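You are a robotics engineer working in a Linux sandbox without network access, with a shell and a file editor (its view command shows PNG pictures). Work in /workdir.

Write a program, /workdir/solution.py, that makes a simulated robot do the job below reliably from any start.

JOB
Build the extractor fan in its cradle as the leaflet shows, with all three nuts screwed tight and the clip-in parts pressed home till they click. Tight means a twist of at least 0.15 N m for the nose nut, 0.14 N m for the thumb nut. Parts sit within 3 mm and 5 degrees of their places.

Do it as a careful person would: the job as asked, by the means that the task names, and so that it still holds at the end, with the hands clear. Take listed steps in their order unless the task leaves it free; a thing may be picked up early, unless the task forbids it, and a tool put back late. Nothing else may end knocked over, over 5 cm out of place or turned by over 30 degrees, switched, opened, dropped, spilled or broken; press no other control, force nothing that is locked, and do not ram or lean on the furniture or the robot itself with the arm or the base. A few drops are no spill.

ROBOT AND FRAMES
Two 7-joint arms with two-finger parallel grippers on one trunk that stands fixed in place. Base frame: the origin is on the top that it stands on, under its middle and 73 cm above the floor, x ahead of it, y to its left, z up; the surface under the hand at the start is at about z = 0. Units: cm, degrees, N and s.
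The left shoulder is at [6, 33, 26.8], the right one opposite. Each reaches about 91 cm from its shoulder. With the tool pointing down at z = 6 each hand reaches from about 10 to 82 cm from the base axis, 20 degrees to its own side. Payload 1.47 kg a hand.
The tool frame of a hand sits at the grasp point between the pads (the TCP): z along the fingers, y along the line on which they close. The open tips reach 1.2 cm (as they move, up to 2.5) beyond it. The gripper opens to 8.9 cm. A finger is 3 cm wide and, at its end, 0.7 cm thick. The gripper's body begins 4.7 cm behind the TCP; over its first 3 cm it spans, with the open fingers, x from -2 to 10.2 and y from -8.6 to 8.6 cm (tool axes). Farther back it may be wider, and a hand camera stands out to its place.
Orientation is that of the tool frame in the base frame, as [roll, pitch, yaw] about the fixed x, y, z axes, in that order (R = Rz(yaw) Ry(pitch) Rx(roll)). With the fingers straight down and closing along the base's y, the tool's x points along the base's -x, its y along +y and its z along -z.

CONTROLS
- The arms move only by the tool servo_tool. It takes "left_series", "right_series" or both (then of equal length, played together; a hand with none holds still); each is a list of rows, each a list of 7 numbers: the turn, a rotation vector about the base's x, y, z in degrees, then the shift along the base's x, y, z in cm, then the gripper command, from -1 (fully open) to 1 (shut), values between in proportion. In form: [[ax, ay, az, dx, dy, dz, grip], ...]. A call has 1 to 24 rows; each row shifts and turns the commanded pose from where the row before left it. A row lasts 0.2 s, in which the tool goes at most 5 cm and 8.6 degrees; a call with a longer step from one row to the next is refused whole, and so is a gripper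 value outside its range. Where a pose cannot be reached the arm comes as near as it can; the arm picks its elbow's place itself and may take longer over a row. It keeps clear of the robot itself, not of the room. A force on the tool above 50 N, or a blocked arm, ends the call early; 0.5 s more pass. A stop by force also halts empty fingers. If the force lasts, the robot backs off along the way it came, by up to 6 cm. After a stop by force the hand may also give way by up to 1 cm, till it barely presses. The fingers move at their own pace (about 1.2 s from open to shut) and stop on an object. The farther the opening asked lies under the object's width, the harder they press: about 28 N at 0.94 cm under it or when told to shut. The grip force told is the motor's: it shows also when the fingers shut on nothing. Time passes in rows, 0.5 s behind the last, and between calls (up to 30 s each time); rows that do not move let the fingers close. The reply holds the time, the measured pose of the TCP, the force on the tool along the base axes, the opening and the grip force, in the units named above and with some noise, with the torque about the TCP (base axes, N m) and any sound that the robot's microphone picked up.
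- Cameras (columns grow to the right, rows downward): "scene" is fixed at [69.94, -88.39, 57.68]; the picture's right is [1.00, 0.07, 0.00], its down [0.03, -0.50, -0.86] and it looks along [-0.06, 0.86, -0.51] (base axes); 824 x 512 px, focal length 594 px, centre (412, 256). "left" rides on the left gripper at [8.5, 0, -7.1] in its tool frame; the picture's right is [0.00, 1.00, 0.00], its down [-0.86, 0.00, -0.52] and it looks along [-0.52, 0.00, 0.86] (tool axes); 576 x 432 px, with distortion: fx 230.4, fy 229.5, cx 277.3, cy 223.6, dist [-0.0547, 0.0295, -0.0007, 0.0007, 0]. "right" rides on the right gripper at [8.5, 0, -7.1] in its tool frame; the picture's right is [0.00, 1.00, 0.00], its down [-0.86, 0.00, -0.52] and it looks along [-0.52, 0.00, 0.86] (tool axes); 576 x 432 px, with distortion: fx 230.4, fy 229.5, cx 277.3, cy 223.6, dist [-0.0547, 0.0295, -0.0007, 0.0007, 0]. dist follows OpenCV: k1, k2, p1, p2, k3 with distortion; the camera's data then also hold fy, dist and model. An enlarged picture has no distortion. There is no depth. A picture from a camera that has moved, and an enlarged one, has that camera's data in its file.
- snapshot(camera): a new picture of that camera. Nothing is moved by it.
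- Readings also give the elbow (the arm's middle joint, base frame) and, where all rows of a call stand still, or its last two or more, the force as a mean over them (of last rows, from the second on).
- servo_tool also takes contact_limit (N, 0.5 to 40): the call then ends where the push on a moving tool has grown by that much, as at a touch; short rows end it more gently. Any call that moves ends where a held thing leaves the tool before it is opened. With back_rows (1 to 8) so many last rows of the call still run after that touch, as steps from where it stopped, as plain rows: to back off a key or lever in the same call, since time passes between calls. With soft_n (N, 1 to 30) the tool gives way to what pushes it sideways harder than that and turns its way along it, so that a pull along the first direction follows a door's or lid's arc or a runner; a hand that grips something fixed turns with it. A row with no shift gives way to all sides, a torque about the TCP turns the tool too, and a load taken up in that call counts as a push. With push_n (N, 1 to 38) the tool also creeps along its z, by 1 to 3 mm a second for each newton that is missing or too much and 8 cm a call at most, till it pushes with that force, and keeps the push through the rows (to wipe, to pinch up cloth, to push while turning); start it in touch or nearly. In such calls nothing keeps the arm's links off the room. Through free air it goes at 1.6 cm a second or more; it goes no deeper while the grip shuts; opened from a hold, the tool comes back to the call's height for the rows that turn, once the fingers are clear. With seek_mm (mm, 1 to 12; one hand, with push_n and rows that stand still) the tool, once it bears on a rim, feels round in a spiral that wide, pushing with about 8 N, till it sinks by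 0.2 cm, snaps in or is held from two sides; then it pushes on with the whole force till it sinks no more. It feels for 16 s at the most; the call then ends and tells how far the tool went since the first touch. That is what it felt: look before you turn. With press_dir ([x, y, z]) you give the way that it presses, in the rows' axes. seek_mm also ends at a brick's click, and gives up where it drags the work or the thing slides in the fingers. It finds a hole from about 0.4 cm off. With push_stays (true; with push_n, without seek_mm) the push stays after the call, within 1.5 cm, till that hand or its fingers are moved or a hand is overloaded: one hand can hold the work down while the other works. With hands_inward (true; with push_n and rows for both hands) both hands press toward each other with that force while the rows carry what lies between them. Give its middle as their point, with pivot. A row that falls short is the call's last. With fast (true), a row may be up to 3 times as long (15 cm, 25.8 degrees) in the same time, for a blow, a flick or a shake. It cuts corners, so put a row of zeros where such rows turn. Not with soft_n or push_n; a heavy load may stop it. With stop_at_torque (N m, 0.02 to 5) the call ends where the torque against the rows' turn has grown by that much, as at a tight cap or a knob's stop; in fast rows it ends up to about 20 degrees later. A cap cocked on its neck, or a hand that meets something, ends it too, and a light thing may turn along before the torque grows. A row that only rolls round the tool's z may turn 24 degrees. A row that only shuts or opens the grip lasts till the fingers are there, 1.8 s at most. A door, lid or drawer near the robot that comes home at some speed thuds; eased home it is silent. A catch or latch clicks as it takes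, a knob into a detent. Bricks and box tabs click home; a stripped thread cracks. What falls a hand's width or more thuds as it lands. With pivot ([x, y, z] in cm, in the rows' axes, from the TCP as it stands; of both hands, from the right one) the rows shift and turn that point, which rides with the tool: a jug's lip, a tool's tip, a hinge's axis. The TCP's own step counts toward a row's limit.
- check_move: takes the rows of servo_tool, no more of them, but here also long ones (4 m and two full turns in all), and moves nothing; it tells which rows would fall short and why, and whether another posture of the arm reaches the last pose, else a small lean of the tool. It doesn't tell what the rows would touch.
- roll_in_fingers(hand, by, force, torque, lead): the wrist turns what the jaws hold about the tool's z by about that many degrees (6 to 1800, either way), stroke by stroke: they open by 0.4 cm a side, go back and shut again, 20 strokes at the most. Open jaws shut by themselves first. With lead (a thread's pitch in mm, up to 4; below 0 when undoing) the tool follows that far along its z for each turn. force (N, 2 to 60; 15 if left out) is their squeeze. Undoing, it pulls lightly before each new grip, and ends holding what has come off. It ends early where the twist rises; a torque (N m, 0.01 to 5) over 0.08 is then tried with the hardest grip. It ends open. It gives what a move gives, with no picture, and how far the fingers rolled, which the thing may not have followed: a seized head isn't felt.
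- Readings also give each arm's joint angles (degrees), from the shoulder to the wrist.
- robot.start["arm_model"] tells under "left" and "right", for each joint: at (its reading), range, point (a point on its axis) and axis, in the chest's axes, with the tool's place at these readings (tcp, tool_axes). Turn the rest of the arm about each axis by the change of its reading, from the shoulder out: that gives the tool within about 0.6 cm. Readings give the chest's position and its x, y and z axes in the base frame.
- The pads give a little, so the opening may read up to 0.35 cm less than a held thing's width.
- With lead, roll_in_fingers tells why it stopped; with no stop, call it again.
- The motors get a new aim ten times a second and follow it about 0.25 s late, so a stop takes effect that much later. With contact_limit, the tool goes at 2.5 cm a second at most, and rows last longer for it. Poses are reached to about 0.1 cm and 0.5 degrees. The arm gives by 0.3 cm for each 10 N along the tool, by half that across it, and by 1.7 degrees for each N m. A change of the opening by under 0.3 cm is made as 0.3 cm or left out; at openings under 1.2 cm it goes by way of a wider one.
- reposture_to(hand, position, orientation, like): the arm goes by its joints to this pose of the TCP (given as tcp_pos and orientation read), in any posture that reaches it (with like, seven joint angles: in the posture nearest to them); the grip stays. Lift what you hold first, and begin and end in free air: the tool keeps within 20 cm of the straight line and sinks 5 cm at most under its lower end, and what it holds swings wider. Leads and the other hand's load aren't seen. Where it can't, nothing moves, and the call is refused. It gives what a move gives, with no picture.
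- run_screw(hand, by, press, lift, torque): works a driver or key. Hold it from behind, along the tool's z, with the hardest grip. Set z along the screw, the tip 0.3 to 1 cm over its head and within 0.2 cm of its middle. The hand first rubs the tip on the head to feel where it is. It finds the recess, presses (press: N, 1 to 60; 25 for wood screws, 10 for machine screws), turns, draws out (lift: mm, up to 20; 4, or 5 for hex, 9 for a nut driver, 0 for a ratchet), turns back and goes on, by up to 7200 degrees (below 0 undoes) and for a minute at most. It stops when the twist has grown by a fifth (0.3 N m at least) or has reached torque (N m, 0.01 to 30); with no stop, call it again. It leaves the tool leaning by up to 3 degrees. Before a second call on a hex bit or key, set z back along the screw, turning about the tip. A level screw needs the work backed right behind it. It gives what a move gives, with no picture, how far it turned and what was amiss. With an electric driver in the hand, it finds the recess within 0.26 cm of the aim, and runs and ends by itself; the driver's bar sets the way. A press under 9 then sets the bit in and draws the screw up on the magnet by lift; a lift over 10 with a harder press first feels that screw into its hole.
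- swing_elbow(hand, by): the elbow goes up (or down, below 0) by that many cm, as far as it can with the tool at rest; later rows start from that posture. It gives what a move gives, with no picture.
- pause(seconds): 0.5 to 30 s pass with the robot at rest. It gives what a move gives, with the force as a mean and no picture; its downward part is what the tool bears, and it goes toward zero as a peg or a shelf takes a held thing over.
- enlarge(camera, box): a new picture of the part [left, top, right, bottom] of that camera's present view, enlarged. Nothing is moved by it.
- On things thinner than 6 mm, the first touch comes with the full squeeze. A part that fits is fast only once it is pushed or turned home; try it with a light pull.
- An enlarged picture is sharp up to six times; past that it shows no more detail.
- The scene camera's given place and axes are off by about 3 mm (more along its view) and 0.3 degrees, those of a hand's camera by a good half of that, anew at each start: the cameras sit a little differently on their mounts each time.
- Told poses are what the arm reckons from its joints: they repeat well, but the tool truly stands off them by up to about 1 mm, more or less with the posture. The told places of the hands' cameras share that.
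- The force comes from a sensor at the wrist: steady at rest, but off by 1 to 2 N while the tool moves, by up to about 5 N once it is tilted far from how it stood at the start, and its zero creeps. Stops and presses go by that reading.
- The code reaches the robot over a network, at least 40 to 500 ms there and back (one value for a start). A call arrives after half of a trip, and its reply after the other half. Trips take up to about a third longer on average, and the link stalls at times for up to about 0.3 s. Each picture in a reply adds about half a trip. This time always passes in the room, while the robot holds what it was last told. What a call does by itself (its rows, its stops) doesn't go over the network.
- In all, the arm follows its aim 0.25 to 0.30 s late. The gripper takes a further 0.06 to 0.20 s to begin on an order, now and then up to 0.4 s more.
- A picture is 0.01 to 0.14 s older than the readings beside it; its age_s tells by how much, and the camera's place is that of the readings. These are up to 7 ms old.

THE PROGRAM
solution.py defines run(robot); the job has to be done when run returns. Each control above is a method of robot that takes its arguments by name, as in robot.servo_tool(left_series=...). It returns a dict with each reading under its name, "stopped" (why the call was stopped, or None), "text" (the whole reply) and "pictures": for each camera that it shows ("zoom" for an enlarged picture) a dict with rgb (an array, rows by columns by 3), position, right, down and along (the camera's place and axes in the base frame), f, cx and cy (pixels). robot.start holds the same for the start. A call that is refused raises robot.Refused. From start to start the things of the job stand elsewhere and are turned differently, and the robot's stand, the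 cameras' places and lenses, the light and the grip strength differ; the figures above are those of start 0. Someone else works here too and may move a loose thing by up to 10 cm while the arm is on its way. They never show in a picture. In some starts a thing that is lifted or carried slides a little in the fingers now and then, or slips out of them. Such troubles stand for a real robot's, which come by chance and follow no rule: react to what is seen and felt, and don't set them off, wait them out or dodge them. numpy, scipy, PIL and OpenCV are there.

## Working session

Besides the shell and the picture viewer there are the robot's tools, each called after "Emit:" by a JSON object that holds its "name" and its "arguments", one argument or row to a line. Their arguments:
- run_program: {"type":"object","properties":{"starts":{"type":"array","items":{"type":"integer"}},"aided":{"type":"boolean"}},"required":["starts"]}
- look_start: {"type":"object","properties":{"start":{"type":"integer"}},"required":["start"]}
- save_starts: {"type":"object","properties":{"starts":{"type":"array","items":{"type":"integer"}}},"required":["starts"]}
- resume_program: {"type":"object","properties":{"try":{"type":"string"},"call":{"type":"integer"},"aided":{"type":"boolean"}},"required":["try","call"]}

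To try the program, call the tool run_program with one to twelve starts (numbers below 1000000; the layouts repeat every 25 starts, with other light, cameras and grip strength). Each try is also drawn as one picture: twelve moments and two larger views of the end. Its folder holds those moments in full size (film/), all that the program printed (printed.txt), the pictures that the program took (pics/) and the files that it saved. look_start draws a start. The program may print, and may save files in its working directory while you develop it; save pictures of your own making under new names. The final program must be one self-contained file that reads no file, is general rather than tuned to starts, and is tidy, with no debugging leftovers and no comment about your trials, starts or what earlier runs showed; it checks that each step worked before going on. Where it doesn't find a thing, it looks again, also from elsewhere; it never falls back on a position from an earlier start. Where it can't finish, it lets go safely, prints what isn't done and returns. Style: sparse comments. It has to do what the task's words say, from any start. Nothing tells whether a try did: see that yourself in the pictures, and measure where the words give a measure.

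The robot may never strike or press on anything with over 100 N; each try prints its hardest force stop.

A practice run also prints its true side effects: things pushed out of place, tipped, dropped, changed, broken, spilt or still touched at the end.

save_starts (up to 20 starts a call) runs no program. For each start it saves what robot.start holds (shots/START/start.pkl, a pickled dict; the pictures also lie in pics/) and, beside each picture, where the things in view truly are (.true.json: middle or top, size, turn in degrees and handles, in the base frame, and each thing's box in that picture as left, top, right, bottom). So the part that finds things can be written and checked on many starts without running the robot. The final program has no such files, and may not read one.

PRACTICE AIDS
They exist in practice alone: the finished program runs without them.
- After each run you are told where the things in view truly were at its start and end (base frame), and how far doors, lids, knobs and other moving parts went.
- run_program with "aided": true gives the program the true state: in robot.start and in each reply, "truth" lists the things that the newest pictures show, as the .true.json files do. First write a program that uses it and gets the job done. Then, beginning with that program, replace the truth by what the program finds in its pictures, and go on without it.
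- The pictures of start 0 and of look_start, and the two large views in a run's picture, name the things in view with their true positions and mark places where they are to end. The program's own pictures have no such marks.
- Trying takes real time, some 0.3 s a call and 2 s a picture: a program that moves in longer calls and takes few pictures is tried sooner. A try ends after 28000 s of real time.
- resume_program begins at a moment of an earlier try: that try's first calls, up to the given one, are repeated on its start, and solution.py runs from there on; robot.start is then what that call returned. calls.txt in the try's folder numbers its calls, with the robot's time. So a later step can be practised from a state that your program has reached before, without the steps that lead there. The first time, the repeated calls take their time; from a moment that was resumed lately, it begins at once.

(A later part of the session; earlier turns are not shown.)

```bash
cd /workdir; cat src/d_bench.py src/h_hand.py
```

```text
# ---------------------------------------------------------------- what lies where

class Thing:
    def __init__(self, kind):
        self.kind, self.pose, self.last_seen = kind, None, None
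        self.loose, self.top_known, self.views = True, False, []

    @property
    def body(self):
        return self.kind.body.at(self.pose)

    @property
    def middle(self):
        return self.pose(self.kind.middle)

    @property
    def flat(self):
        up = np.abs(self.pose.R[2])
        return up.max() > 0.997 or self.kind.round and up[2] < 0.07

    def forget(self):
        self.last_seen = self.middle if self.pose else self.last_seen
        self.pose, self.top_known, self.views = None, False, []


def centred(kind, middle, R):
    return Pose(middle - R @ kind.middle, R)


def flipped(kind, pose):
    return centred(kind, pose(kind.middle), pose.R @ turn(Y, 180))


def nearest(views, point):
    return sorted((view for view in views if view.shows(point)), key=lambda view: length(view.cam.p - point))[:3]


class Bench:
    CELL = 0.25
    MAP = np.stack(np.meshgrid(np.arange(16, 80, CELL), np.arange(-64, 50, CELL), 0.0, indexing='ij'), -1)[:, :, 0]

    def __init__(self):
        self.housing, self.mat = Thing(HOUSING), Thing(MAT)
        self.things = [Thing(kind) for kind in KIT]
        self.clutter = Blocks()

    def bodies(self, *without):
        known = [t.body for t in [self.housing] + self.things if t.pose and t not in without]
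        return sum(known, CRADLE.at(self.housing.pose) if self.housing.pose else Blocks())

    def base(self, seat):
        return next((t for t in self.things if t.kind is seat.base), self.housing)

    def around(self, thing, pose):
        others = self.bodies(thing)
        return others[others.distance(pose(thing.kind.middle)) < thing.kind.radius + 12]

    def obstacles(self, *without):
        table = Blocks.spanning((-50, 150, -150, 150, -50, self.mat.pose.p[2] - MAT_HEIGHT))
        return self.bodies(*without) + self.clutter + self.mat.body + table + ARM_BASES

    def off_mat(self, points):
        """How far points lie beyond the mat's edges, along its x and y; below 0 within."""
        return np.abs(self.mat.pose.local(points))[..., :2] - MAT.body.half[0, :2]

    def ground(self, points, margin=0.0):
        return self.mat.pose.p[2] - MAT_HEIGHT * (self.off_mat(points).max(-1) > margin)

    def lowered(self, kind, pose):
        points = kind.shape.underside(pose)
        return pose.shifted((self.ground(points) - points[:, 2]).max() * Z)

    def levelled(self, kind, pose, lean=20):
        """The nearest pose that lies flat on the mat or the table, if this one nearly does."""
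        up, middle = pose.R[2], pose(kind.middle)
        face = np.round(up / np.abs(up).max() * 0.51) if kind.spin or abs(up[2]) > 0.7 else unit(up * [1, 1, 0])
        flat = centred(kind, middle, turn(unit(np.cross(pose.R @ face, Z)), angle(up, face)) @ pose.R)
        drop = self.ground(middle, 0.3) - kind.shape.underside(flat)[:, 2].min()
        return flat.shifted(drop * Z) if abs(drop) < 0.6 and angle(up, face) < lean else None

    def refit(self, thing, pose, views, reaches=(0.5, 0.3, 0.2, 0.12, 0.08)):
        """Fits a loose thing, as lying flat where the pictures allow that."""
        kind, others, lying = thing.kind, self.around(thing, pose), belief([1, 1, 0.03], [0.1, 0.1, 20])
        if kind in LONG and abs(pose.R[2, 1]) < 0.5:
            pose, _ = best(fit(kind.shape, pose.shifted(k * pose.R[:, 1]), views, (0.5, 0.3, 0.15), lying, others)
                           for k in (0, -0.9, 0.9, -1.8, 1.8))
        free, match = fit(kind.shape, pose, views, reaches, belief([1, 1, 0.3], [10, 10, 20]), others)
        flat, flat_match = best(fit(kind.shape, flat, views, reaches, lying, others)
                                for flat in (self.levelled(kind, pose), self.levelled(kind, free)) if flat)
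        if flat:
            propped = (np.abs(self.off_mat(flat(kind.middle)).max()) < kind.radius
                       or kind.body.at(flat).clearance(others) < 0.1)
            if flat_match > (0.92 if propped else 0.75) * match:
                return flat, flat_match
        return free, match

    def tone_map(self, tone, views, height, known):
        points = self.MAP + np.asarray(height)[..., None] * Z
        total, count = np.zeros((2,) + points.shape[:2], np.float32)
        for view in views:
            seen = view.unexplained(points, known)
            if seen.any():
                part = np.ix_(seen.any(1), seen.any(0))
                total[part] += view.tone(tone, points[part]) * seen[part]
                count += seen
        return (total + 0.003) / (count + 0.01)

    def outlines(self, tones, body, yaws, margin=3):
        """How well the body's outline from above, at the best of these turns, fits a patch at each place of the map."""
        n = int(length(body.corners[:, :2]).max() / self.CELL) + margin + 2
        grid = np.stack(np.meshgrid(*[np.arange(-n, n + 1) * self.CELL] * 2, -20.0, indexing='ij'), -1)[:, :, 0]
        scores = []
        for yaw in yaws:
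            inside = body.around(yaw).hide(1e5 * Z, grid).astype(np.float32)
            ring = cv2.dilate(inside, np.ones((2 * margin + 1,) * 2)) - inside
            scores.append(cv2.filter2D(tones, -1, inside / inside.sum() - ring / ring.sum()))
        return np.max(scores, 0), yaws[np.argmax(scores, 0)]

    def candidates(self, kind, tone, rest, views, known, floor, most):
        """Places and turns at which the kind, lying so on the floor, fits a patch of the tone."""
        body = kind.body.at(centred(kind, 0 * Z, rest))
        rise = -body.corners[:, 2].min()
        level = floor + rise + (body[:1].corners[:, 2].max() if kind.radius > 6.2 else 0.3 * min(rise, 1.5))
        tones = self.tone_map(tone, views, level, known) * (floor > -1)
        period = (kind.spin or 1) if abs(rest[2, 2]) > 0.5 else 180 if kind in MARKED + LONG else 360
        yaws = np.arange(0, period, np.clip(40 / kind.radius, 5, 22.5))
        score, yaw = self.outlines(tones, body, yaws)
        for _ in range(most):
            i = np.unravel_index(score.argmax(), score.shape)
            if score[i] < 0.15:
                return
            yield self.MAP[i] + (floor + rise + 0 * score)[i] * Z, yaw[i], yaws
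            score[length(self.MAP - self.MAP[i]) < min(kind.radius, 2.5)] = 0

    def find_clutter(self, views):
        """The leaflet, a board that leans back from the front of its foot, and the cloth beside it."""
        table, known = self.mat.pose.p[2] - MAT_HEIGHT, self.bodies()
        near = self.mat.pose.local(self.MAP)[..., 0] < -MAT.body.half[0, 0] - 0.5
        foot = Blocks.spanning((-6, 0, -21, 21, 0, 1))
        score, yaw = self.outlines(self.tone_map('grey', views, table, known) * near, foot, np.arange(-16, 17.0), 4)
        i = np.unravel_index(score.argmax(), score.shape)
        board = Blocks.spanning((-1, 0, -21.3, 21.3, 0, 30.3), (-10, 0, -21.3, 21.3, 0, 20))
        self.clutter = board.at(Pose(self.MAP[i] + table * Z, turn(Z, yaw[i])) * Pose([-0.3, 0, 0.4], turn(Y, -30)))
        cloth = ((self.tone_map('yellow', views, table + 1, known) > 0.45) & near).astype(np.uint8)
        for operation, size in ((cv2.MORPH_CLOSE, 3), (cv2.MORPH_OPEN, 13)):
            cloth = cv2.morphologyEx(cloth, operation, np.ones((size, size)))
        x, y, _ = self.MAP[cloth > 0].T
        for row in np.unique(x // 2):
            band = y[x // 2 == row]
            self.clutter += Blocks.spanning((2 * row, 2 * row + 2, band.min(), band.max(), table, table + 4.5))

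    def find_housing(self, views):
        results = []
        for middle, yaw, _ in self.candidates(HOUSING, 'white', UPRIGHT, views, Blocks(), PLATE_HEIGHT - 5.8, 4):
            for back in (0, 180):
                pose = slide(HOUSING.shape, centred(HOUSING, middle, turn(Z, yaw + back)), views, 2.5)
                results.append(fit(HOUSING.shape, pose, views, (0.8, 0.6, 0.4, 0.3), belief([2, 2, 0.05], [0.3, 0.3, 5])))
        return best(results)

    def guesses(self, kind, rest, middle, yaw, yaws):
        """Poses to start a fit from: flat, and leaning where the mat's edge is near or the fan lies under it."""
        if kind.radius > 8 or kind is SLAT:
            yaws = [yaw, yaw + 90][:1 + (kind is FRAME)]
        poses = [centred(kind, middle, turn(Z, a) @ rest) for a in yaws]
        beyond = self.off_mat(middle)
        if middle[2] > PLATE_HEIGHT:
            leans = (10, -10) if kind.radius > 6 else (25, -25)
            poses += [centred(kind, middle, turn(Z, a) @ turn(axis, lean) @ rest)
                      for a, axis, lean in product(yaws, (X, Y), leans)]
        elif -1 < beyond.max() < kind.radius:
            side = beyond.argmax()
            out = self.mat.pose.R[:, side] * np.sign(self.mat.pose.local(middle)[side])
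            for pose in list(poses):
                own = [way for way in np.r_[pose.R.T, -pose.R.T] if 0.6 < way @ out < 0.97 and 0 < kind.spin]
                poses += [self.lowered(kind, centred(kind, middle, turn(np.cross(Z, way), lean) @ pose.R))
                          for way in [out] + own for lean in ((12,) if kind.spin % 90 or kind.radius > 6 else (15, 30, 45))]
        return poses

    def likeliest(self, thing, poses, views, reach):
        kind, others = thing.kind, self.around(thing, poses[0])
        poses = [slide(kind.shape, pose, views, reach, others) for pose in poses]
        for reaches, keep in (((0.4, 0.3), 6), ((0.3, 0.2), 2)):
            fits = [fit(kind.shape, pose, views, reaches, belief([1, 1, 0.2], [5, 5, 15]), others) for pose in poses]
            poses = [pose for pose, _ in sorted(fits, key=lambda f: -f[1])[:keep]]
        return best(self.refit(thing, pose, views, (0.3, 0.2, 0.15, 0.1)) for pose in poses)

    def credible(self, thing, pose, views):
        """From 0 to 1: whether the thing shows its own colour at this pose, and stands clear of the others."""
        kind, board, points = thing.kind, self.clutter[:2], pose(thing.kind.core)
        others, solid = self.around(thing, pose) + board, self.bodies(thing, *[t for t in self.things if t.kind is IMPELLER])
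        tone = kind.tone + ' chrome' * (kind in (MOTOR, FRAME, *LONG))
        if kind in LONG and abs(pose.R[2, 1]) > 0.7:
            tone += ' dark'
        tones = np.concatenate([view.tone(tone, points)[view.shows(points, others)] for view in views] + [[0]])
        clear = (board if kind in MARKED else solid + board).distance(points).min() > 0
        like_cloth = tone == 'yellow' and self.clutter.distance(points).min(initial=9) < 1.5
        return min(1, 0.25 + 1.3 * tones.mean()) * clear * (1 - 0.25 * like_cloth)

    def sightings(self, thing, views, on_fan):
        """Where the thing may lie: (rest, middle, likeliest yaw, all yaws)."""
        kind, tone = thing.kind, thing.kind.tone
        floors, known = [self.ground(self.MAP)], self.bodies(thing) + self.clutter[:1]
        if on_fan:
            over = (np.abs(self.housing.pose.local(self.MAP)[..., :2] + [2.5, 0]) < [13, 11]).all(-1)
            tall = any(t.kind in (COVER, FRAME) and not t.loose for t in self.things)
            floors = [np.where(over, PLATE_HEIGHT + rise, -9) for rise in (4.3, 0.1)[not tall:]]
            known = sum((t.body for t in self.things if t.pose and t.kind is kind), Blocks())
            tone = 'dull' if kind in (SLAT, THUMB_NUT) else tone
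        for floor, rest in product(floors, kind.rests):
            yield from ((rest, *place) for place in self.candidates(kind, tone, rest, views, known, floor, 3))

    def search(self, thing, views, on_fan=False):
        """The pose in which the pictures show this thing best, with a score from 0 to 1."""
        kind, results = thing.kind, []
        for rest, middle, yaw, yaws in self.sightings(thing, views, on_fan):
            near = nearest(views, middle)
            pose, match = self.likeliest(thing, self.guesses(kind, rest, middle, yaw, yaws), near, min(kind.radius / 2, 2))
            while 0.4 < match < 0.78:
                shaken = [centred(kind, pose(kind.middle), turn(axis, 12) @ pose.R) for axis in np.r_[EYE, -EYE]]
                other, better = self.likeliest(thing, shaken, near, 0.6)
                if better < match + 0.02:
                    break
                pose, match = other, better
            usual = rest is kind.rests[0] or kind is SLAT
            results.append((pose, match * self.credible(thing, pose, near) * (1 if usual else 0.88)))
            note('   ', kind.name, round(match, 2), round(results[-1][1], 2), show(pose), level=2)  # dev
            if results[-1][1] > 0.8:
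                break
        return best(results)


# ---------------------------------------------------------------- finding, taking and putting down

class Handler(Worker):
    def __init__(self, robot):
        super().__init__(robot)
        self.planner = None

    def side_views(self, middle, radius, way):
        eyes = [middle + (1 + radius / 10) * (16 * Z + 12 * turn(Z, yaw) @ way) for yaw in (20, 200)]
        return [self.view_from(eye, middle + CORNERS * radius * [1, 1, 0.5], margin=1) for eye in eyes]

    def locate(self, views, on_fan=False):
        """Checks the loose parts that these pictures cover, and looks in them for those that are missing."""
        bench = self.bench
        loose = [thing for thing in bench.things if thing.loose]
        for thing in loose:
            if thing.pose and (near := nearest(views, thing.middle)):
                if bench.refit(thing, thing.pose, near)[1] < 0.45:
                    thing.forget()
        for thing in loose:
            if not thing.pose:
                pose, score = bench.search(thing, views, on_fan)
                if 0.3 < score < 0.62:
                    close = self.side_views(pose(thing.kind.middle), thing.kind.radius + 2, Y)
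                    pose, score = bench.search(thing, close, on_fan)
                thing.pose = pose if score > 0.55 else None
                note('found', thing.kind.name, 'on fan' * on_fan, round(score, 2), pose and show(pose))  # dev

    def survey(self, turned=0):
        views = [view for cell in self.cells() for view in self.scan(cell, turned)]
        if not turned:
            self.bench.find_clutter(views)
            for arm in self.arms:
                arm.mind(self.bench.clutter)
        self.locate(views)

    def find_missing(self):
        """Looks where missing parts were last seen, then on the fan and all over the bench, and from other sides."""
        def missing():
            return [thing for thing in self.bench.things if not thing.pose]
        for thing in missing():
            if thing.last_seen is not None and not thing.pose:
                mat = self.bench.mat.pose
                self.locate(self.scan(mat(np.clip(mat.local(thing.last_seen), [-13, -36, 0], [13, 36, 0])), 60))
        for turned in (0, 90):
            if any(thing.last_seen is not None for thing in missing()):
                views = self.side_views(self.bench.housing.pose([-2.5, 0, 2]), 9, turn(Z, turned) @ [0, 0.6, 0])
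                self.locate(views, on_fan=True)
            if missing():
                self.survey(turned)

    def confirm(self, thing, views):
        """Brings a loose part's pose up to date from new pictures; tells whether it lay as believed."""
        if not any(view.shows(thing.pose(thing.kind.core), self.bench.bodies(thing)).any() for view in views):
            note('  hidden')  # dev
            return True
        pose, match = self.bench.refit(thing, thing.pose, views)
        note('  confirm', thing.kind.name, round(match, 2), round(self.bench.credible(thing, pose, views), 2), show(pose), np.round(thing.pose.step_to(pose)[:3], 2))  # dev
        if match * self.bench.credible(thing, pose, views) ** 0.5 < (0.66 if thing.kind in (FRAME, *LONG) else 0.45):
            thing.forget()
            raise Trouble(f'the {thing.kind.name} is not where it was')
        if thing.views and not thing.flat:
            both, better = self.bench.refit(thing, thing.pose, thing.views + views, (0.2, 0.12, 0.08))
            pose = both if better > 0.6 else pose
        if thing.kind in (HOOD, COVER, LENS) and not thing.top_known:
            other, better = self.bench.refit(thing, flipped(thing.kind, pose), views)
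            note('  flipped', round(better, 2))  # dev
            pose = other if better > match + (0.1 if thing.last_seen is None else 0.03) else pose
            thing.top_known = abs(better - match) > 0.1
        same = length(pose(thing.kind.middle) - thing.middle) < 0.5 and angle(pose.R[2], thing.pose.R[2]) < 8
        thing.pose = pose
        if thing.kind in MARKED:
            end = sum(marked_end(thing.kind, pose, view, self.bench.bodies(thing)) for view in views)
            note('  top', end)  # dev
            if end < 0:
                thing.pose = flipped(thing.kind, pose)
            thing.top_known |= end != 0
            return same and end >= 0
        if thing.kind is SLAT and pose.R[2, 2] < -0.1 and not thing.top_known:
            thing.pose = flipped(SLAT, pose)
        return same

    def inspect(self, thing):
        """A closer look at a part that leans, or whose top is not yet known."""
        if thing.flat and (thing.top_known or thing.kind not in MARKED) or thing.views:
            return
        axis = thing.pose.R[:, 2]
        views = self.side_views(thing.middle, thing.kind.radius, unit(axis * [1, 1, 0]) if abs(axis[2]) < 0.7 else Y)
        self.confirm(thing, views)
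        thing.views = views

    def check_grip(self, arm):
        if not arm.holds:
            raise Trouble(f'the {arm.held.kind.name} is not between the jaws')

    def take(self, arm, thing, grasp):
        """From just behind the grasp pose: closes in, shuts the jaws, and notes how the part then sits in them."""
        tool = thing.pose * grasp.hold
        arm.move(tool.shifted(-2.5 * tool.R[:, 2]), contact_limit=8)
        if not arm.move(tool, 0.5, contact_limit=5):
            if length(arm.pose.p - tool.p) > 0.35:
                arm.shift(-4 * tool.R[:, 2])
                thing.forget()
                raise Trouble(f'the jaws met something on their way to the {thing.kind.name}')
            arm.shift(0.1 * Z)
        elif length(arm.pose.p - tool.p) > 0.12:
            arm.move(tool, contact_limit=5)
        arm.set_gap(0)
        hold, y = thing.pose.inv() * arm.pose, grasp.hold.R[:, 1]
        hold = hold.nudged(np.r_[y * (y @ (grasp.hold.p - hold.p)), np.cross(hold.R[:, 1], y)])
        arm.held, arm.grasp, thing.views = thing, Grasp(hold, grasp.width, grasp.slack), []
        note('  took', thing.kind.name, arm.side, round(arm.gap, 2), round(grasp.width, 2))  # dev
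        self.check_grip(arm)

    def pick(self, arm, thing, grasp):
        # A grasp that comes to nothing is not tried again.
        self.planner.failed.append(thing.pose * grasp.hold)
        arm.set_gap(grasp.opening)
        self.go(arm, self.planner.hover(arm, thing.pose * grasp.hold))
        if not self.confirm(thing, [arm.look(thing.body.corners, 1.0)]):
            return False
        self.take(arm, thing, grasp)
        self.planner.failed = []
        hand, others = self.hand(arm), self.bench.bodies(thing)
        way = max((Z, -arm.pose.R[:, 2]), key=lambda way: min(
            hand.at(arm.pose.shifted(k * way)).clearance(others, 0.1) for k in (1, 2.5, 4)))
        arm.shift(4 * way, 1.0, contact_limit=12)
        self.check_grip(arm)
        return True

    def check_hold(self, arm, view):
        """Fits the held part in a picture of its own hand: as it was taken, or as having slid down in the jaws."""
        self.check_grip(arm)
        thing, tool = arm.held, arm.pose
        shape, believed, axes = thing.kind.shape, tool * arm.grasp.hold.inv(), tool.R.T
        lever = tool([0, 0, 1.8]) - believed.p
        start = slide(shape, believed, [view], 0.25, plane=axes[:2] * [[1], [0.6]])
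        firm = belief([0.01 if thing.kind is SLAT else 0.15, 0.1, 0.01], [0.5, 0.5, 0.7], tool.R, lever)
        pose, match = fit(shape, start, [view], (0.15, 0.1, 0.06), firm, anchor=believed)
        slid, slack = [], belief([0.02, 0.1, 0.5], [1.5, 5, 1], tool.R, lever)
        for spin in np.outer([0, -0.15, 0.15, -0.35, 0.35] if match < 0.6 else [0], axes[1]):
            start = believed.nudged(np.r_[np.cross(lever, spin) - 0.5 * Z, spin])
            start = slide(shape, start, [view], 0.9, plane=np.array([0.15 * axes[1], Z]))
            slid.append(fit(shape, start, [view], (0.3, 0.2, 0.15, 0.1, 0.06), slack))
        other, better = best(slid)
        step = believed.step_to(other)
        note('  hold', round(match, 2), held_step(believed, pose, tool), '| slid', round(better, 2), held_step(believed, other, tool))  # dev
        if better > match + 0.08 and (abs(step[2]) > 0.25 or np.degrees(length(step[3:])) * thing.kind.radius > 8):
            pose, match = other, better
        keep(view, 'hold', thing.kind, pose)  # dev
        if match > 0.35:
            arm.grasp.hold = pose.inv() * tool
        thing.pose = arm.carried

    def let_go(self, arm, slack):
        thing = arm.held
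        thing.pose = arm.carried
        arm.set_gap(arm.grasp.width + 2 * slack)
        arm.held = None
        arm.withdraw(self.planner.hover(arm, arm.pose) or arm.pose.shifted(-4 * arm.pose.R[:, 2]))
        return thing

    def put_down(self, arm, place):
        thing, planned, taken = arm.held, place * arm.grasp.hold, self.planner.taken
        # The spot stays barred if the part cannot be put down there.
        self.planner.taken = taken + thing.kind.body.at(place)
        self.go(arm, self.reachable(arm, planned, planned.p[2] + 3) or planned)
        self.check_hold(arm, arm.look(arm.carried(thing.kind.body.corners)))
        tool = place * arm.grasp.hold
        if arm.solve(tool) is None or PALM.at(tool).clearance(self.bench.obstacles(thing)) < 0.2:
            tool = planned
        if not arm.move(tool.shifted(0.6 * Z), contact_limit=5) and arm.pose.p[2] > tool.p[2] + 1:
            arm.shift(5 * Z)
            raise Trouble('the spot is not bare')
        arm.move(tool.shifted(-0.6 * Z), 0.15, contact_limit=3)
        note('  down', np.round(arm.pose.p - tool.p, 2))  # dev
        if length(arm.pose.p - tool.p) > 1.5:
            raise Trouble(f'the {thing.kind.name} has not come down on the mat')
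        self.planner.taken = taken
        self.let_go(arm, 0.6)
        thing.pose = self.bench.levelled(thing.kind, thing.pose, 35) or thing.pose
        self.confirm(thing, [arm.look(thing.body.corners, 1.0)])

    def put_down_anyhow(self, arm):
        thing = arm.held
        thing.pose = arm.carried
        for side in (Z, rest_side(thing.kind, thing.pose.R[2])):
            for place in self.planner.places(arm, thing, arm.grasp, side):
                return self.put_down(arm, place)
        upright = turn(Z, 150 * arm.sign) @ DOWN @ arm.grasp.hold.R.T
        for spot in self.planner.spots(thing):
            return self.put_down(arm, self.bench.lowered(thing.kind, centred(thing.kind, spot, upright)))
        raise Trouble(f'there is no room to put the {thing.kind.name} down')

    def shift_part(self, thing, arm, grasp, place):
        if self.pick(arm, thing, grasp):
            self.put_down(arm, place)

    def shove(self, thing, arm, tool, shift):
        back = -4 * tool.R[:, 2]
        arm.set_gap(0)
        self.go(arm, tool.shifted(back))
        if arm.move(tool, 0.5, contact_limit=5):
            arm.shift(shift, 0.5, contact_limit=8)
            note('  shoved', np.round(arm.pose.p - tool.p, 1), 'of', np.round(shift, 1))  # dev
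            thing.pose = thing.pose.shifted(arm.pose.p - tool.p)
            arm.shift(-0.5 * unit(shift))
        arm.shift(back, contact_limit=8)
```

```bash
cd /workdir; cat src/b_parts.py src/c_vision.py; tail -80 runs/044_start65/log.txt | cut -c1-200
```

```text
# ---------------------------------------------------------------- the kit, as the leaflet shows it

UPRIGHT, ON_SIDE, ON_END, UPTURNED = EYE, turn(X, 90), turn(Y, 90), turn(X, 180)


class Kind:
    """A part's model. Its origin is the middle of its underside.

    spin: the turn about z that leaves it alike (0: round). handles: (span, axes that the jaws may close along).
    tips: how high over its underside the fingertips are when it is fitted. rests: how it may lie, likeliest first.
    """

    def __init__(self, name, tone, shape, body, spin, tips=0.0, handles=None, rests=(UPRIGHT, ON_SIDE, UPTURNED)):
        self.name, self.tone, self.shape, self.body = name, tone, shape, body
        self.spin, self.tips, self.rests = spin, tips, rests
        self.round = spin not in (90, 180, 360)
        self.handles = [(Blocks.spanning(s), axes) for s, axes in handles] if handles else [(body[:1], (0, 1, 2))]
        self.core = np.concatenate([handle.mid + 0.55 * handle.half * CORNERS for handle, _ in self.handles])
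        self.middle = np.average(body.mid, 0, body.half.prod(1))
        self.radius = length(body.corners - self.middle).max()


def span(hx, hy, z0, z1, x=0.0, y=0.0):
    return x - hx, x + hx, y - hy, y + hy, z0, z1


def blade(k):
    u, r = np.linspace(-1, 1, 8), np.linspace(1.9, 4.6, 8)
    for u, r in ((u, 4.6 + 0 * u), (0 * r - 1, r), (0 * r + 1, r)):
        a = np.radians(k * 360 / 7 + 17.5 * u - 1.75 * (4.6 - r))
        yield np.c_[r * np.cos(a), r * np.sin(a), 0.85 + 0.63 * u]


def nut(name, tone, r, top):
    shape = Shape(rod(r, 0, 1.55, bevel=0.12), rod(0.6 * r, 1.55, top, edges=False), rod(0.3, 0, 1, cut=True))
    return Kind(name, tone, shape, Blocks.disc(r, 0, top), 0, 0.3, [(span(r, r, 0, 1.55), (0, 1))])


def module(name, tone, hx, hy, top):
    return Kind(name, tone, Shape(box(hx, hy, 0, top, bevel=0.08)), Blocks.spanning(span(hx, hy, 0, top)), 180, 1.05,
                rests=(ON_SIDE, UPRIGHT, ON_END))


STUDS = [(-6.95, 6.95), (6.95, -6.95)]
NOTCHES = [-5.0, -2.5, 0.0, 2.5, 5.0]
BOARD = -10.59
PLATE_HEIGHT, MAT_HEIGHT = 7.1, 1.2
PITCH, TIGHT = 0.1, 0.25

HOUSING = Kind('housing', 'white', Shape(
    box(10.5, 8, -0.3, 0, x=-2.5, edges=False), rod(5.3, -5.8, 0, edges=False), rod(5, -5.8, 0, cut=True),
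    box(1.95, 7.6, 0, 1, x=BOARD, bevel=0.03), box(0.86, 1.56, 0.2, 1, BOARD, -4.6, cut=True),
    box(0.66, 1.86, 0.2, 1, BOARD, 4.4, cut=True), rod(0.95, 0.2, 1, BOARD, cut=True),
    box(2.21, 2.21, -5.5, -3.8, bevel=0.03), box(1.85, 1.85, -5.2, -3.8, cut=True),
    *[rod(0.21, 0, 5.43, x, y, bevel=0.05) for x, y in STUDS], step=0.3,
    wires=[np.linspace([x, -7.4, 0], [x, 7.4, 0], 30) for x in (-13, 8)]
    + [np.linspace([-12.4, y, 0], [7.4, y, 0], 40) for y in (-7.97, 7.97)]),
    Blocks.spanning((5, 8, -8, 8, -0.3, 0), (-13, -8, -8, 8, -0.3, 0), span(1.95, 7.6, 0, 1, BOARD),
                    *[span(0.21, 0.21, 0, 5.43, x, y) for x, y in STUDS])
    + Blocks.spanning((5, 8, -8, 8, -0.3, 0)).around(90, 180, 270)
    + Blocks.spanning((5, 5.9, -2.4, 2.4, -5.8, 0)).around(*range(0, 360, 45)), 360, rests=(UPRIGHT,))
CRADLE = Blocks.spanning((-13.9, 9, 6.5, 9.1, -5.9, -0.3), (-13.9, 9, 8.1, 9.1, -5.9, 0.05),
                         (-13.9, 9, -9.1, -6.5, -5.9, -0.3), (-13.9, 9, -9.1, -8.1, -5.9, 0.05))
FINISHED_FAN = Blocks.spanning((-13, 8, -8, 8, 0, 5.3), *[span(1, 1, 0, 6.3, x, y) for x, y in STUDS])
MAT = Kind('mat', 'mat', Shape(box(15.8, 42.5, -1.2, 0), step=0.8), Blocks.spanning(span(15.8, 42.5, -1.2, 0)), 180)
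MAT_UNDER_HOUSING = Pose([-2, 0, MAT_HEIGHT - PLATE_HEIGHT])
ARM_BASES = Blocks.spanning(span(9, 9, 0, 38, 6, 33), span(9, 9, 0, 38, 6, -33))

MOTOR = Kind('motor', 'dark orange', Shape(
    box(1.78, 1.78, 0, 2.8, bevel=0.05), rod(1.55, 2.8, 2.87, bevel=0.03), rod(0.62, 2.87, 3.7, bevel=0.05),
    rod(0.29, 3.7, 7.4, bevel=0.05)),
    Blocks.spanning(span(1.8, 1.8, 0, 2.8), span(0.6, 0.6, 2.8, 3.7), span(0.3, 0.3, 3.7, 7.4)), 90, 1.7,
    [(span(1.8, 1.8, 0, 2.8), (0, 1))], rests=(UPRIGHT, ON_SIDE))
HOOD = Kind('hood', 'dark', Shape(
    box(2.19, 2.19, 0, 2, bevel=0.05), box(1.85, 1.85, 0, 1.6, cut=True), rod(0.8, 1.6, 2, cut=True)),
    Blocks.spanning(span(2.2, 2.2, 0, 2)), 90, 0.4)
IMPELLER = Kind('impeller', 'orange', Shape(
    rod(1.61, 0, 2.8, bevel=0.05), rod(0.33, 0, 2.8, cut=True), wires=[w for k in range(7) for w in blade(k)]),
    Blocks.disc(1.6, 0, 2.8) + Blocks.disc(4.6, 0.1, 1.55), 360 / 7, 1.8,
    [(span(1.65, 1.65, 1.55, 2.8), (0, 1))], rests=(UPRIGHT,))
NOSE_NUT = nut('nose nut', 'dark', 1.37, 1.9)
THUMB_NUT = nut('thumb nut', 'chrome', 1.02, 1.8)
TIMER = module('timer module', 'blue', 1.8, 0.6, 2.5)
TERMINAL = module('terminal block', 'green', 1.5, 0.8, 2.2)
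CAPACITOR = Kind('capacitor', 'yellow', Shape(rod(0.905, 0.12, 2.4), rod(0.785, 0, 2.52)),
                 Blocks.disc(0.9, 0, 2.5), 0, 1.05, [(span(0.9, 0.9, 0, 2.5), (0, 1, 2))], rests=(ON_SIDE, UPRIGHT))
COVER = Kind('wiring cover', 'white', Shape(
    box(2.34, 8, 0, 3.6, bevel=0.03, corner=0.3), box(2, 7.65, 0, 3, cut=True), rod(0.52, 3, 3.6, cut=True), step=0.3),
    Blocks.spanning(span(2.35, 8, 0, 3.6)), 180, 1.2, [(span(2.35, 2, 0, 3.6, y=y), (0, 2)) for y in (0, -5.7, 5.7)],
    rests=(UPRIGHT, ON_END, UPTURNED, ON_SIDE))
FRAME = Kind('front frame', 'white', Shape(
    box(8.02, 8.02, 0, 4.4, bevel=0.03, corner=0.5), box(6.2, 5.8, 0, 4.4, cut=True),
    *[box(0.49, 6.55, 3.7, 4.4, x, cut=True) for x in NOTCHES], *[rod(0.29, 0, 4.4, x, y, cut=True) for x, y in STUDS],
    step=0.3),
    Blocks.spanning(span(0.9, 8, 0, 4.4, x=7.1), span(8, 1.1, 0, 4.4, y=6.9)).around(0, 180), 180, 1.6,
    [(span(0.9, 2, 0, 4.4, x=s * 7.1), (0,)) for s in (-1, 1)] + [(span(2, 1.1, 0, 4.4, y=s * 6.9), (1,)) for s in (-1, 1)],
    rests=(UPRIGHT,))
LENS = Kind('pilot lens', 'red', Shape(rod(0.8, 0.45, 1.36), rod(0.51, 1.36, 1.65), rod(0.47, 0, 0.45), step=0.12),
            Blocks.disc(0.8, 0.45, 1.65) + Blocks.spanning(span(0.45, 0.45, 0, 0.45)), 0, 0.6,
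            [(span(0.8, 0.8, 0.45, 1.4), (0, 1))])
SLAT = Kind('slat', 'white', Shape(box(0.45, 6.49, 0, 1.59, bevel=0.05), step=0.3),
            Blocks.spanning(span(0.45, 6.5, 0, 1.6)), 180, 0.9,
            [(span(0.45, 2, 0, 1.6, y=y), (0, 2)) for y in (0, -4.5, 4.5)], rests=(UPRIGHT, ON_END, ON_SIDE))
KIT = [FRAME, COVER, *[SLAT] * 5, IMPELLER, HOOD, NOSE_NUT, MOTOR, THUMB_NUT, THUMB_NUT, TERMINAL, CAPACITOR, TIMER, LENS]
MARKED, LONG, SQUAT = (TIMER, TERMINAL, CAPACITOR), (SLAT, COVER), (NOSE_NUT, THUMB_NUT, LENS)


class Seat:
    """A part's place in the frame of its base. It meets the base at the height entry over that, and is free at clear."""

    def __init__(self, kind, fix, at, entry, clear=None, yaw=0, base=HOUSING):
        self.kind, self.fix, self.base = kind, fix, base
        self.pose, self.entry, self.clear = Pose(at, turn(Z, yaw)), entry, clear or entry


SEATS = [
    Seat(MOTOR, 'set', (0, 0, -5.2), 1.4, 5.2),
    Seat(HOOD, 'click', (0, 0, -3.8), 1.4, 6.0),
    Seat(IMPELLER, 'set', (0, 0, -1.6), 3.8),
    Seat(NOSE_NUT, 'screw', (0, 0, 1.2), 1.0),
    Seat(TIMER, 'click', (BOARD, 4.4, 0.2), 0.8, yaw=90),
    Seat(CAPACITOR, 'click', (BOARD, 0, 0.2), 0.8),
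    Seat(TERMINAL, 'click', (BOARD, -4.6, 0.2), 0.8, yaw=90),
    Seat(COVER, 'click', (BOARD, 0, 0), 1.0, 2.8),
    Seat(FRAME, 'set', (0, 0, 0), 5.4),
    *[Seat(THUMB_NUT, 'screw', (x, y, 4.4), 1.15) for x, y in STUDS],
    Seat(LENS, 'click', (0, 0, 3.15), 0.45, base=COVER),
    *[Seat(SLAT, 'click', (x, 0, 3.7), 0.7, base=FRAME) for x in NOTCHES],
]


# ---------------------------------------------------------------- vision

# Ranges of (blueness, greenness, brightness) against the mat's colour in the same picture.
TONES = {
    'white': ((-0.58, -0.22), (-0.1, 0.1), (0.35, 9)),
    'dark': ((-0.58, -0.2), (-0.1, 0.1), (-9, 0.35)),
    'chrome': ((-0.72, -0.2), (-0.1, 0.12), (-0.2, 9)),
    'orange': ((-9, -1.05), (-0.2, 0.27), (-0.6, 9)),
    'yellow': ((-9, -1.0), (0.27, 9), (-9, 9)),
    'red': ((-9, -0.6), (-9, -0.2), (-9, 9)),
    'green': ((-0.7, 9), (0.25, 9), (-9, 9)),
    'blue': ((0.17, 9), (-0.3, 0.08), (-9, 9)),
    'grey': ((-0.63, -0.25), (-0.1, 0.1), (-0.3, 9)),
}


def hues(rgb):
    r, g, b = np.moveaxis(np.log(rgb + 8), -1, 0)
    return np.stack([b - r, g - (r + b) / 2, (r + g + b) / 3], -1)


class View:
    """A picture, with the place of its camera and the blocks of the hand that stand in it."""

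    def __init__(self, picture, hand=Blocks()):
        self.image = picture['rgb'].astype(np.float32)
        self.size = np.array(self.image.shape[1::-1])
        axes = np.array([picture[k] for k in ('right', 'down', 'along')], float).T
        self.cam = Pose(picture['position'], Rotation.from_matrix(axes).as_matrix())
        self.f = np.array([picture['f'], picture.get('fy') or picture['f']])
        self.centre = np.array([picture['cx'], picture['cy']]) - 0.5
        self.dist = picture.get('dist')
        self.hand = hand
        self.mat = np.array([0.45, 0.0, 4.5])
        pixels = hues(self.image[::6, ::6]).reshape(-1, 3)
        self.white = np.percentile(pixels[:, 2], 85)
        for _ in range(3):
            alike = (np.abs(pixels - self.mat) < [0.17, 0.1, 1.0]).all(1)
            if alike.mean() > 0.03:
                self.mat = np.median(pixels[alike], 0)

    def project(self, points):
        q = self.cam.local(points)
        xy = q[..., :2] / np.maximum(q[..., 2:], 0.5)
        if self.dist is not None:
            k1, k2, p1, p2, _ = self.dist
            x, y = xy[..., 0], xy[..., 1]
            r2 = x * x + y * y
            g = 1 + k1 * r2 + k2 * r2 * r2
            xy = np.stack([x * g + 2 * p1 * x * y + p2 * (r2 + 2 * x * x),
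                           y * g + 2 * p2 * x * y + p1 * (r2 + 2 * y * y)], -1)
        return xy * self.f + self.centre

    def pixel(self, point):
        return self.cam.local(point)[2] / self.f[0]

    def shows(self, points, others=Blocks()):
        uv = self.project(points)
        return ((uv > 4) & (uv < self.size - 5)).all(-1) & ~(self.hand + others).hide(self.cam.p, points)

    def colours(self, points):
        uv = np.atleast_3d(self.project(points).astype(np.float32).T).T
        return cv2.remap(self.image, uv, None, cv2.INTER_LINEAR, borderMode=cv2.BORDER_REPLICATE).reshape(points.shape)

    def tone(self, names, points):
        """From 0 to 1: how well the picture's colour at these points fits one of the tones."""
        hue = hues(self.colours(points))
        if names == 'dull':
            return np.clip(2 * (self.white - hue[..., 2]), 0, 1)
        ranges = [np.transpose(TONES[name]) + self.mat for name in names.split()]
        depth = [(np.minimum(hue - low, high - hue) / [0.12, 0.08, 0.2]).min(-1) for low, high in ranges]
        return np.clip(np.max(depth, 0) + 0.5, 0, 1)

    def unexplained(self, points, known):
        """Which points of a map fall on picture that neither the hand nor a known thing covers."""
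        mask = np.ones(self.image.shape[:2], np.uint8)
        for corners in (self.hand + known).grown(0.1).corners.reshape(-1, 8, 3):
            if self.cam.local(corners)[:, 2].min() > 1:
                cv2.fillConvexPoly(mask, cv2.convexHull(np.round(self.project(corners)).astype(np.int32)), 0)
        return cv2.remap(mask, self.project(points).astype(np.float32), None, cv2.INTER_NEAREST) > 0

    def profiles(self, shape, pose, reach, others):
        """Edge points in view, their normals, and the picture's contrast at distances s along those."""
        point, normal, along = shape.seen_from(pose.local(self.cam.p))
        shown = self.shows(pose(point), others)
        P, N, T = pose(point[shown]), normal[shown] @ pose.R.T, along[shown] @ pose.R.T
        if len(P) < 4:
            return P[:0], N[:0], np.arange(5.0), np.zeros((0, 5)), 1.0
        pixel = self.pixel(P.mean(0))
        ds = max(0.6 * pixel, reach / 10)
        n = max(4, int(np.ceil(reach / ds))) + 2
        line = P[:, None] + N[:, None] * (np.arange(-n, n + 1) * ds)[:, None]
        colour = sum(self.colours(line + T[:, None] * k * pixel) for k in (-1.5, 0, 1.5)) / 3
        slope = length(colour[:, 3:] + colour[:, 2:-1] - colour[:, 1:-2] - colour[:, :-3])
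        return P, N, (np.arange(2 * n - 2) - n + 1.5) * ds, slope / (colour.mean((1, 2))[:, None] + 25), pixel

    def edges(self, shape, pose, reach, others):
        """Edge points in view, their normals, how far along those the picture shows the edge, weight and match."""
        P, N, s, slope, pixel = self.profiles(shape, pose, reach, others)
        inner = slope[:, 1:-1]
        peak = (inner >= slope[:, 2:]) & (inner > slope[:, :-2])
        k = (np.minimum(inner, 0.5 + 0.1 * inner) * np.exp(-(s[1:-1] / s[-1]) ** 2) * peak).argmax(1)
        a, b, c = (slope[np.arange(len(P)), k + i] for i in range(3))
        offset = s[k + 1] + (s[1] - s[0]) * np.clip(0.5 * (a - c) / np.minimum(a - 2 * b + c, -1e-6), -0.5, 0.5)
        clear = np.clip((b - 0.04) / 0.15, 0, 1) * peak.any(1)
        weight = clear / (1 + (offset / (0.4 * reach + 0.5 * pixel)) ** 2) ** 2 / (0.04 + pixel) ** 2
        return P, N, offset, weight, clear * np.exp(-0.5 * (offset / (0.03 + 0.5 * pixel + 0.15 * reach)) ** 2)


def belief(shift, tilt, R=EYE, lever=0 * Z):
    """Information matrix for a pose that is known to these spreads (cm, degrees) along the axes R, at the lever's end."""
    axes = np.kron(np.eye(2), R.T) @ np.block([[EYE, np.cross(EYE, lever).T], [0 * EYE, EYE]])
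    return axes.T @ np.diag(np.r_[np.ones(3) * shift, np.radians(np.ones(3) * tilt)] ** -2.0) @ axes


def slide(shape, pose, views, reach, others=Blocks(), plane=EYE[:2]):
    """Tries all shifts within reach in a plane and takes the one that puts the most contrast under the edges."""
    steps = np.array([(a, b) for a, b in product(range(-10, 11), repeat=2) if a * a + b * b <= 104])
    shifts, votes = steps @ plane * reach / 10, 0
    for view in views:
        _, N, s, slope, _ = view.profiles(shape, pose, reach, others)
        k = np.clip(np.round((N @ shifts.T - s[0]) / (s[1] - s[0])), 0, len(s) - 1).astype(int)
        votes = votes + np.take_along_axis(np.tanh(slope / 0.4), k, 1).sum(0)
    return pose.shifted(shifts[np.argmax(votes * (1 - 0.005 * length(steps)))])


def fit(shape, pose, views, reaches, prior, others=Blocks(), anchor=None):
    """Draws a shape's edges onto the edges in the pictures. Gives the pose and the share of its edges that match."""
    anchor = anchor or pose
    for reach in reaches:
        H, g, match = prior.copy(), prior @ pose.step_to(anchor), []
        for view in views:
            P, N, offset, weight, matching = view.edges(shape, pose, reach, others)
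            J = np.c_[N, np.cross(P - pose.p, N)]
            # Blur and glare make a thing look a little larger or smaller; that must not pass for distance.
            swell = weight @ J / (weight.sum() + (0.01 + 0.5 * view.pixel(pose.p)) ** -2)
            H, g, match = H + ((J - swell).T * weight) @ J, g + ((J - swell).T * weight) @ offset, match + list(matching)
        pose = pose.nudged(np.linalg.solve(H, g))
    return pose, sum(match) / (len(match) + 5)


def best(fits):
    return max(fits, key=lambda f: f[1], default=(None, 0))


def fit_camera(pose, views, others):
    """From views of the housing with the hand turned different ways: its pose, and how the camera sits askew."""
    told, skew = [view.cam for view in views], np.zeros(6)
    level = Pose([*pose.p[:2], PLATE_HEIGHT], turn(Z, pose.yaw))
    prior = block_diag(belief([1, 1, 0.01], [0.3, 0.3, 5]), belief(0.2, 0.2))
    pose = slide(HOUSING.shape, level, views, 1.2, others)
    for reach in (0.6, 0.6, 0.5, 0.4, 0.3, 0.3, 0.2, 0.12, 0.08, 0.08):
        H, g = prior.copy(), prior @ np.r_[pose.step_to(level), -skew]
        for view in views:
            P, N, offset, weight, _ = view.edges(HOUSING.shape, pose, reach, others)
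            J = np.c_[N, np.cross(P - pose.p, N), -N @ view.cam.R, -np.cross(P - view.cam.p, N) @ view.cam.R]
            H, g = H + (J.T * weight) @ J, g + (J.T * weight) @ offset
        step = np.linalg.solve(H, g)
        pose, skew = pose.nudged(step[:6]), skew + step[6:]
        for view, cam in zip(views, told):
            view.cam = cam * Pose().nudged(skew)
    return pose, Pose().nudged(skew)


def marked_end(kind, pose, view, others):
    """1 where the screws, or the capacitor's print, show the pose's z to be the top, -1 the other way, 0 unseen."""
    hx, hy, hz = kind.handles[0][0].half[0]
    if kind is CAPACITOR:
        a, z = np.meshgrid(np.radians(np.arange(0, 360, 3)), np.arange(-0.6, 0.61, 0.03))
        out = np.stack([np.cos(a), np.sin(a), 0 * a], -1)
        points = pose(hx * out + (hz + z)[..., None] * Z)
        seen = view.shows(points, others) & (((out @ pose.R.T) * unit(view.cam.p - points)).sum(-1) > 0.35)
        red = view.colours(points)[..., 0]
        ink = seen.all(0) & (red < 0.75 * np.percentile(red, 75, axis=0))
        offset = z[ink].mean() if ink.sum() > 15 else 0
        return int(np.sign(offset)) if abs(offset) > 0.1 else 0
    for end in (1, -1):
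        face = pose(np.stack(np.broadcast_arrays(np.linspace(-0.85, 0.85, 41)[:, None] * hx,
                                                 np.linspace(-0.5, 0.5, 9) * hy, hz + end * hz), -1))
        if angle(view.cam.p - face[20, 4], end * pose.R[:, 2]) < 68 and view.shows(face, others).mean() > 0.8:
            blueness = hues(view.colours(face))[..., 0]
            screws = (blueness < np.percentile(blueness, 70) - 0.35).mean()
            return end if screws > 0.1 else -end if screws < 0.03 else 0
    return 0
   pushed 12 [44.69 -3.11 11.34] [-0.9  0.4  9.9] [ 0.   -0.01  0.03]
   pushed 12 [44.69 -3.12 11.32] [-0.5  1.5 11.4] [ 0.01 -0.05  0.03]
   pushed 20 [44.67 -3.11 11.15] [-0.1  0.7 16.2] [ 0.02 -0.05  0.02]
    ['heard: snap']
   pushed 20 [44.69 -3.1  10.87] [ 2.3 -1.2 13.4] [-0.02 -0.03  0.01]
  relaxed [44.73 -3.12 10.87] [ 1.3 -0.7 -1.7]
  verify 0.91 [ 0.01 -0.02 -0.07] [0.3 1.  0.3] TRUE [44.7, -3.1, 8.6] yaw -91.0 tilt 1
== step 5 capacitor call 320 t=599
  confirm capacitor 0.67 1.0 [ 52.6  -17.84   2.03] [90.   0.  77.6] [-0.02  0.32 -0.07]
  top -2
t=614 capacitor right slack 0.6 lean 0 -> [52.1  11.72  2.11] [90.  -0.  77.6]
  confirm capacitor 0.87 1.0 [ 55.18 -18.52   2.1 ] [  90.    -0.  -100.4] [ 0.14 -0.14  0.08]
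  top 1
  took capacitor right 2.76 2.88
  hold 0.84 [-0.05 -0.1  -0.  ] [ 0.2  0.  -0.6] | slid 0.86 [-0.   -0.1  -0.08] [ 0.9  3.  -0.8]
  down [ 0.03 -0.03 -0.  ]
  confirm capacitor 0.89 1.0 [52.13 11.59  2.1 ] [90.   0.1 81.7] [ 0.01 -0.09 -0.01]
  top 1
t=656 capacitor left slack 0.6 lean 35 -> [56.32 14.45  1.2 ] [  0.    0.  111.6]
  confirm capacitor 0.87 1.0 [52.39 11.53  2.09] [90.   0.1 81.2] [ 0.25 -0.06 -0.01]
  top 1
  took capacitor left 1.77 1.8
    stopped: reposture_to stopped (left hand): the held thing left the tool; the commanded pose is now the measured one
    ['heard: thud']
TROUBLE the left arm was stopped on its way
found capacitor  0.5 [56.73 14.2   1.17] [ 0.   0.  -0.1]
found capacitor on fan 0.0 [64.46  2.34  7.2 ] [0. 0. 0.]
found capacitor  0.5 [57.02 14.42  1.17] [-0.  -0.   0.1]
found capacitor on fan 0 None
found capacitor  0.5 [57.03 14.43  1.17] [-0.  -0.  -0.1]
TROUBLE the capacitor is not to be seen
found capacitor  0.52 [56.76 14.22  1.16] [ 0.  0. -0.]
found capacitor on fan 0.0 [64.46  2.34  7.2 ] [0. 0. 0.]
found capacitor  0.5 [56.75 14.2   1.17] [ 0.  0. -0.]
found capacitor on fan 0 None
found capacitor  0.51 [56.75 14.21  1.17] [ 0.   0.  -0.1]
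TROUBLE the capacitor is not to be seen
found capacitor  0.51 [57.   14.41  1.17] [-0.  -0.   0.1]
found capacitor on fan 0.0 [64.46  2.34  7.2 ] [0. 0. 0.]
found capacitor  0.51 [56.75 14.2   1.16] [ 0.   0.  -0.1]
found capacitor on fan 0 None
found capacitor  0.51 [56.75 14.2   1.16] [ 0.   0.  -0.1]
TROUBLE the capacitor is not to be seen
found capacitor  0.49 [56.72 14.2   1.17] [ 0.   0.  -0.1]
found capacitor on fan 0.0 [64.46  2.34  7.2 ] [0. 0. 0.]
found capacitor  0.5 [57.01 14.41  1.17] [-0.  -0.   0.2]
found capacitor on fan 0 None
found capacitor  0.5 [56.74 14.19  1.17] [ 0.   0.  -0.1]
TROUBLE the capacitor is not to be seen
found capacitor  0.5 [56.75 14.2   1.16] [ 0.   0.  -0.1]
found capacitor on fan 0.0 [64.46  2.34  7.2 ] [0. 0. 0.]
found capacitor  0.5 [57.02 14.4   1.17] [-0.  -0.  -0.1]
found capacitor on fan 0 None
found capacitor  0.5 [56.74 14.21  1.17] [ 0.  0. -0.]
TROUBLE the capacitor is not to be seen
found capacitor  0.52 [56.74 14.21  1.16] [ 0.   0.  -0.1]
found capacitor on fan 0.0 [64.46  2.34  7.2 ] [0. 0. 0.]
found capacitor  0.51 [56.77 14.21  1.16] [ 0.   0.  -0.1]
found capacitor on fan 0 None
found capacitor  0.51 [56.75 14.2   1.17] [ 0.   0.  -0.1]
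TROUBLE the capacitor is not to be seen
found slat  0.8 [58.03 28.57 -2.43] [-7.1 -2.4  0.1]
found capacitor  0.5 [57.02 14.44  1.17] [-0.  -0.  -0.1]
found capacitor on fan 0.0 [64.46  2.34  7.2 ] [0. 0. 0.]
found capacitor  0.5 [57.01 14.41  1.17] [-0.  -0.   0.2]
found capacitor on fan 0 None
found slat  0.79 [57.85 27.37  1.18] [-0.  -0.  -0.1]
found capacitor  0.5 [57.   14.44  1.17] [-0.  -0.   0.1]
TROUBLE the capacitor is not to be seen
found capacitor  0.5 [57.03 14.43  1.17] [-0. -0.  0.]
found capacitor on fan 0.0 [64.46  2.34  7.2 ] [0. 0. 0.]
found capacitor  0.5 [56.74 14.19  1.17] [ 0.  0. -0.]
found capacitor on fan 0 None
found capacitor  0.5 [57.   14.41  1.17] [-0.  -0.   0.3]
TROUBLE the capacitor is not to be seen
found capacitor  0.51 [57.01 14.43  1.16] [-0.  -0.  -0.1]
found capacitor on fan 0.0 [64.46  2.34  7.2 ] [0. 0. 0.]
found capacitor  0.5 [57.02 14.41  1.16] [-0. -0.  0.]
found capacitor on fan 0 None
found capacitor  0.51 [56.76 14.21  1.15] [ 0.   0.  -0.2]
```

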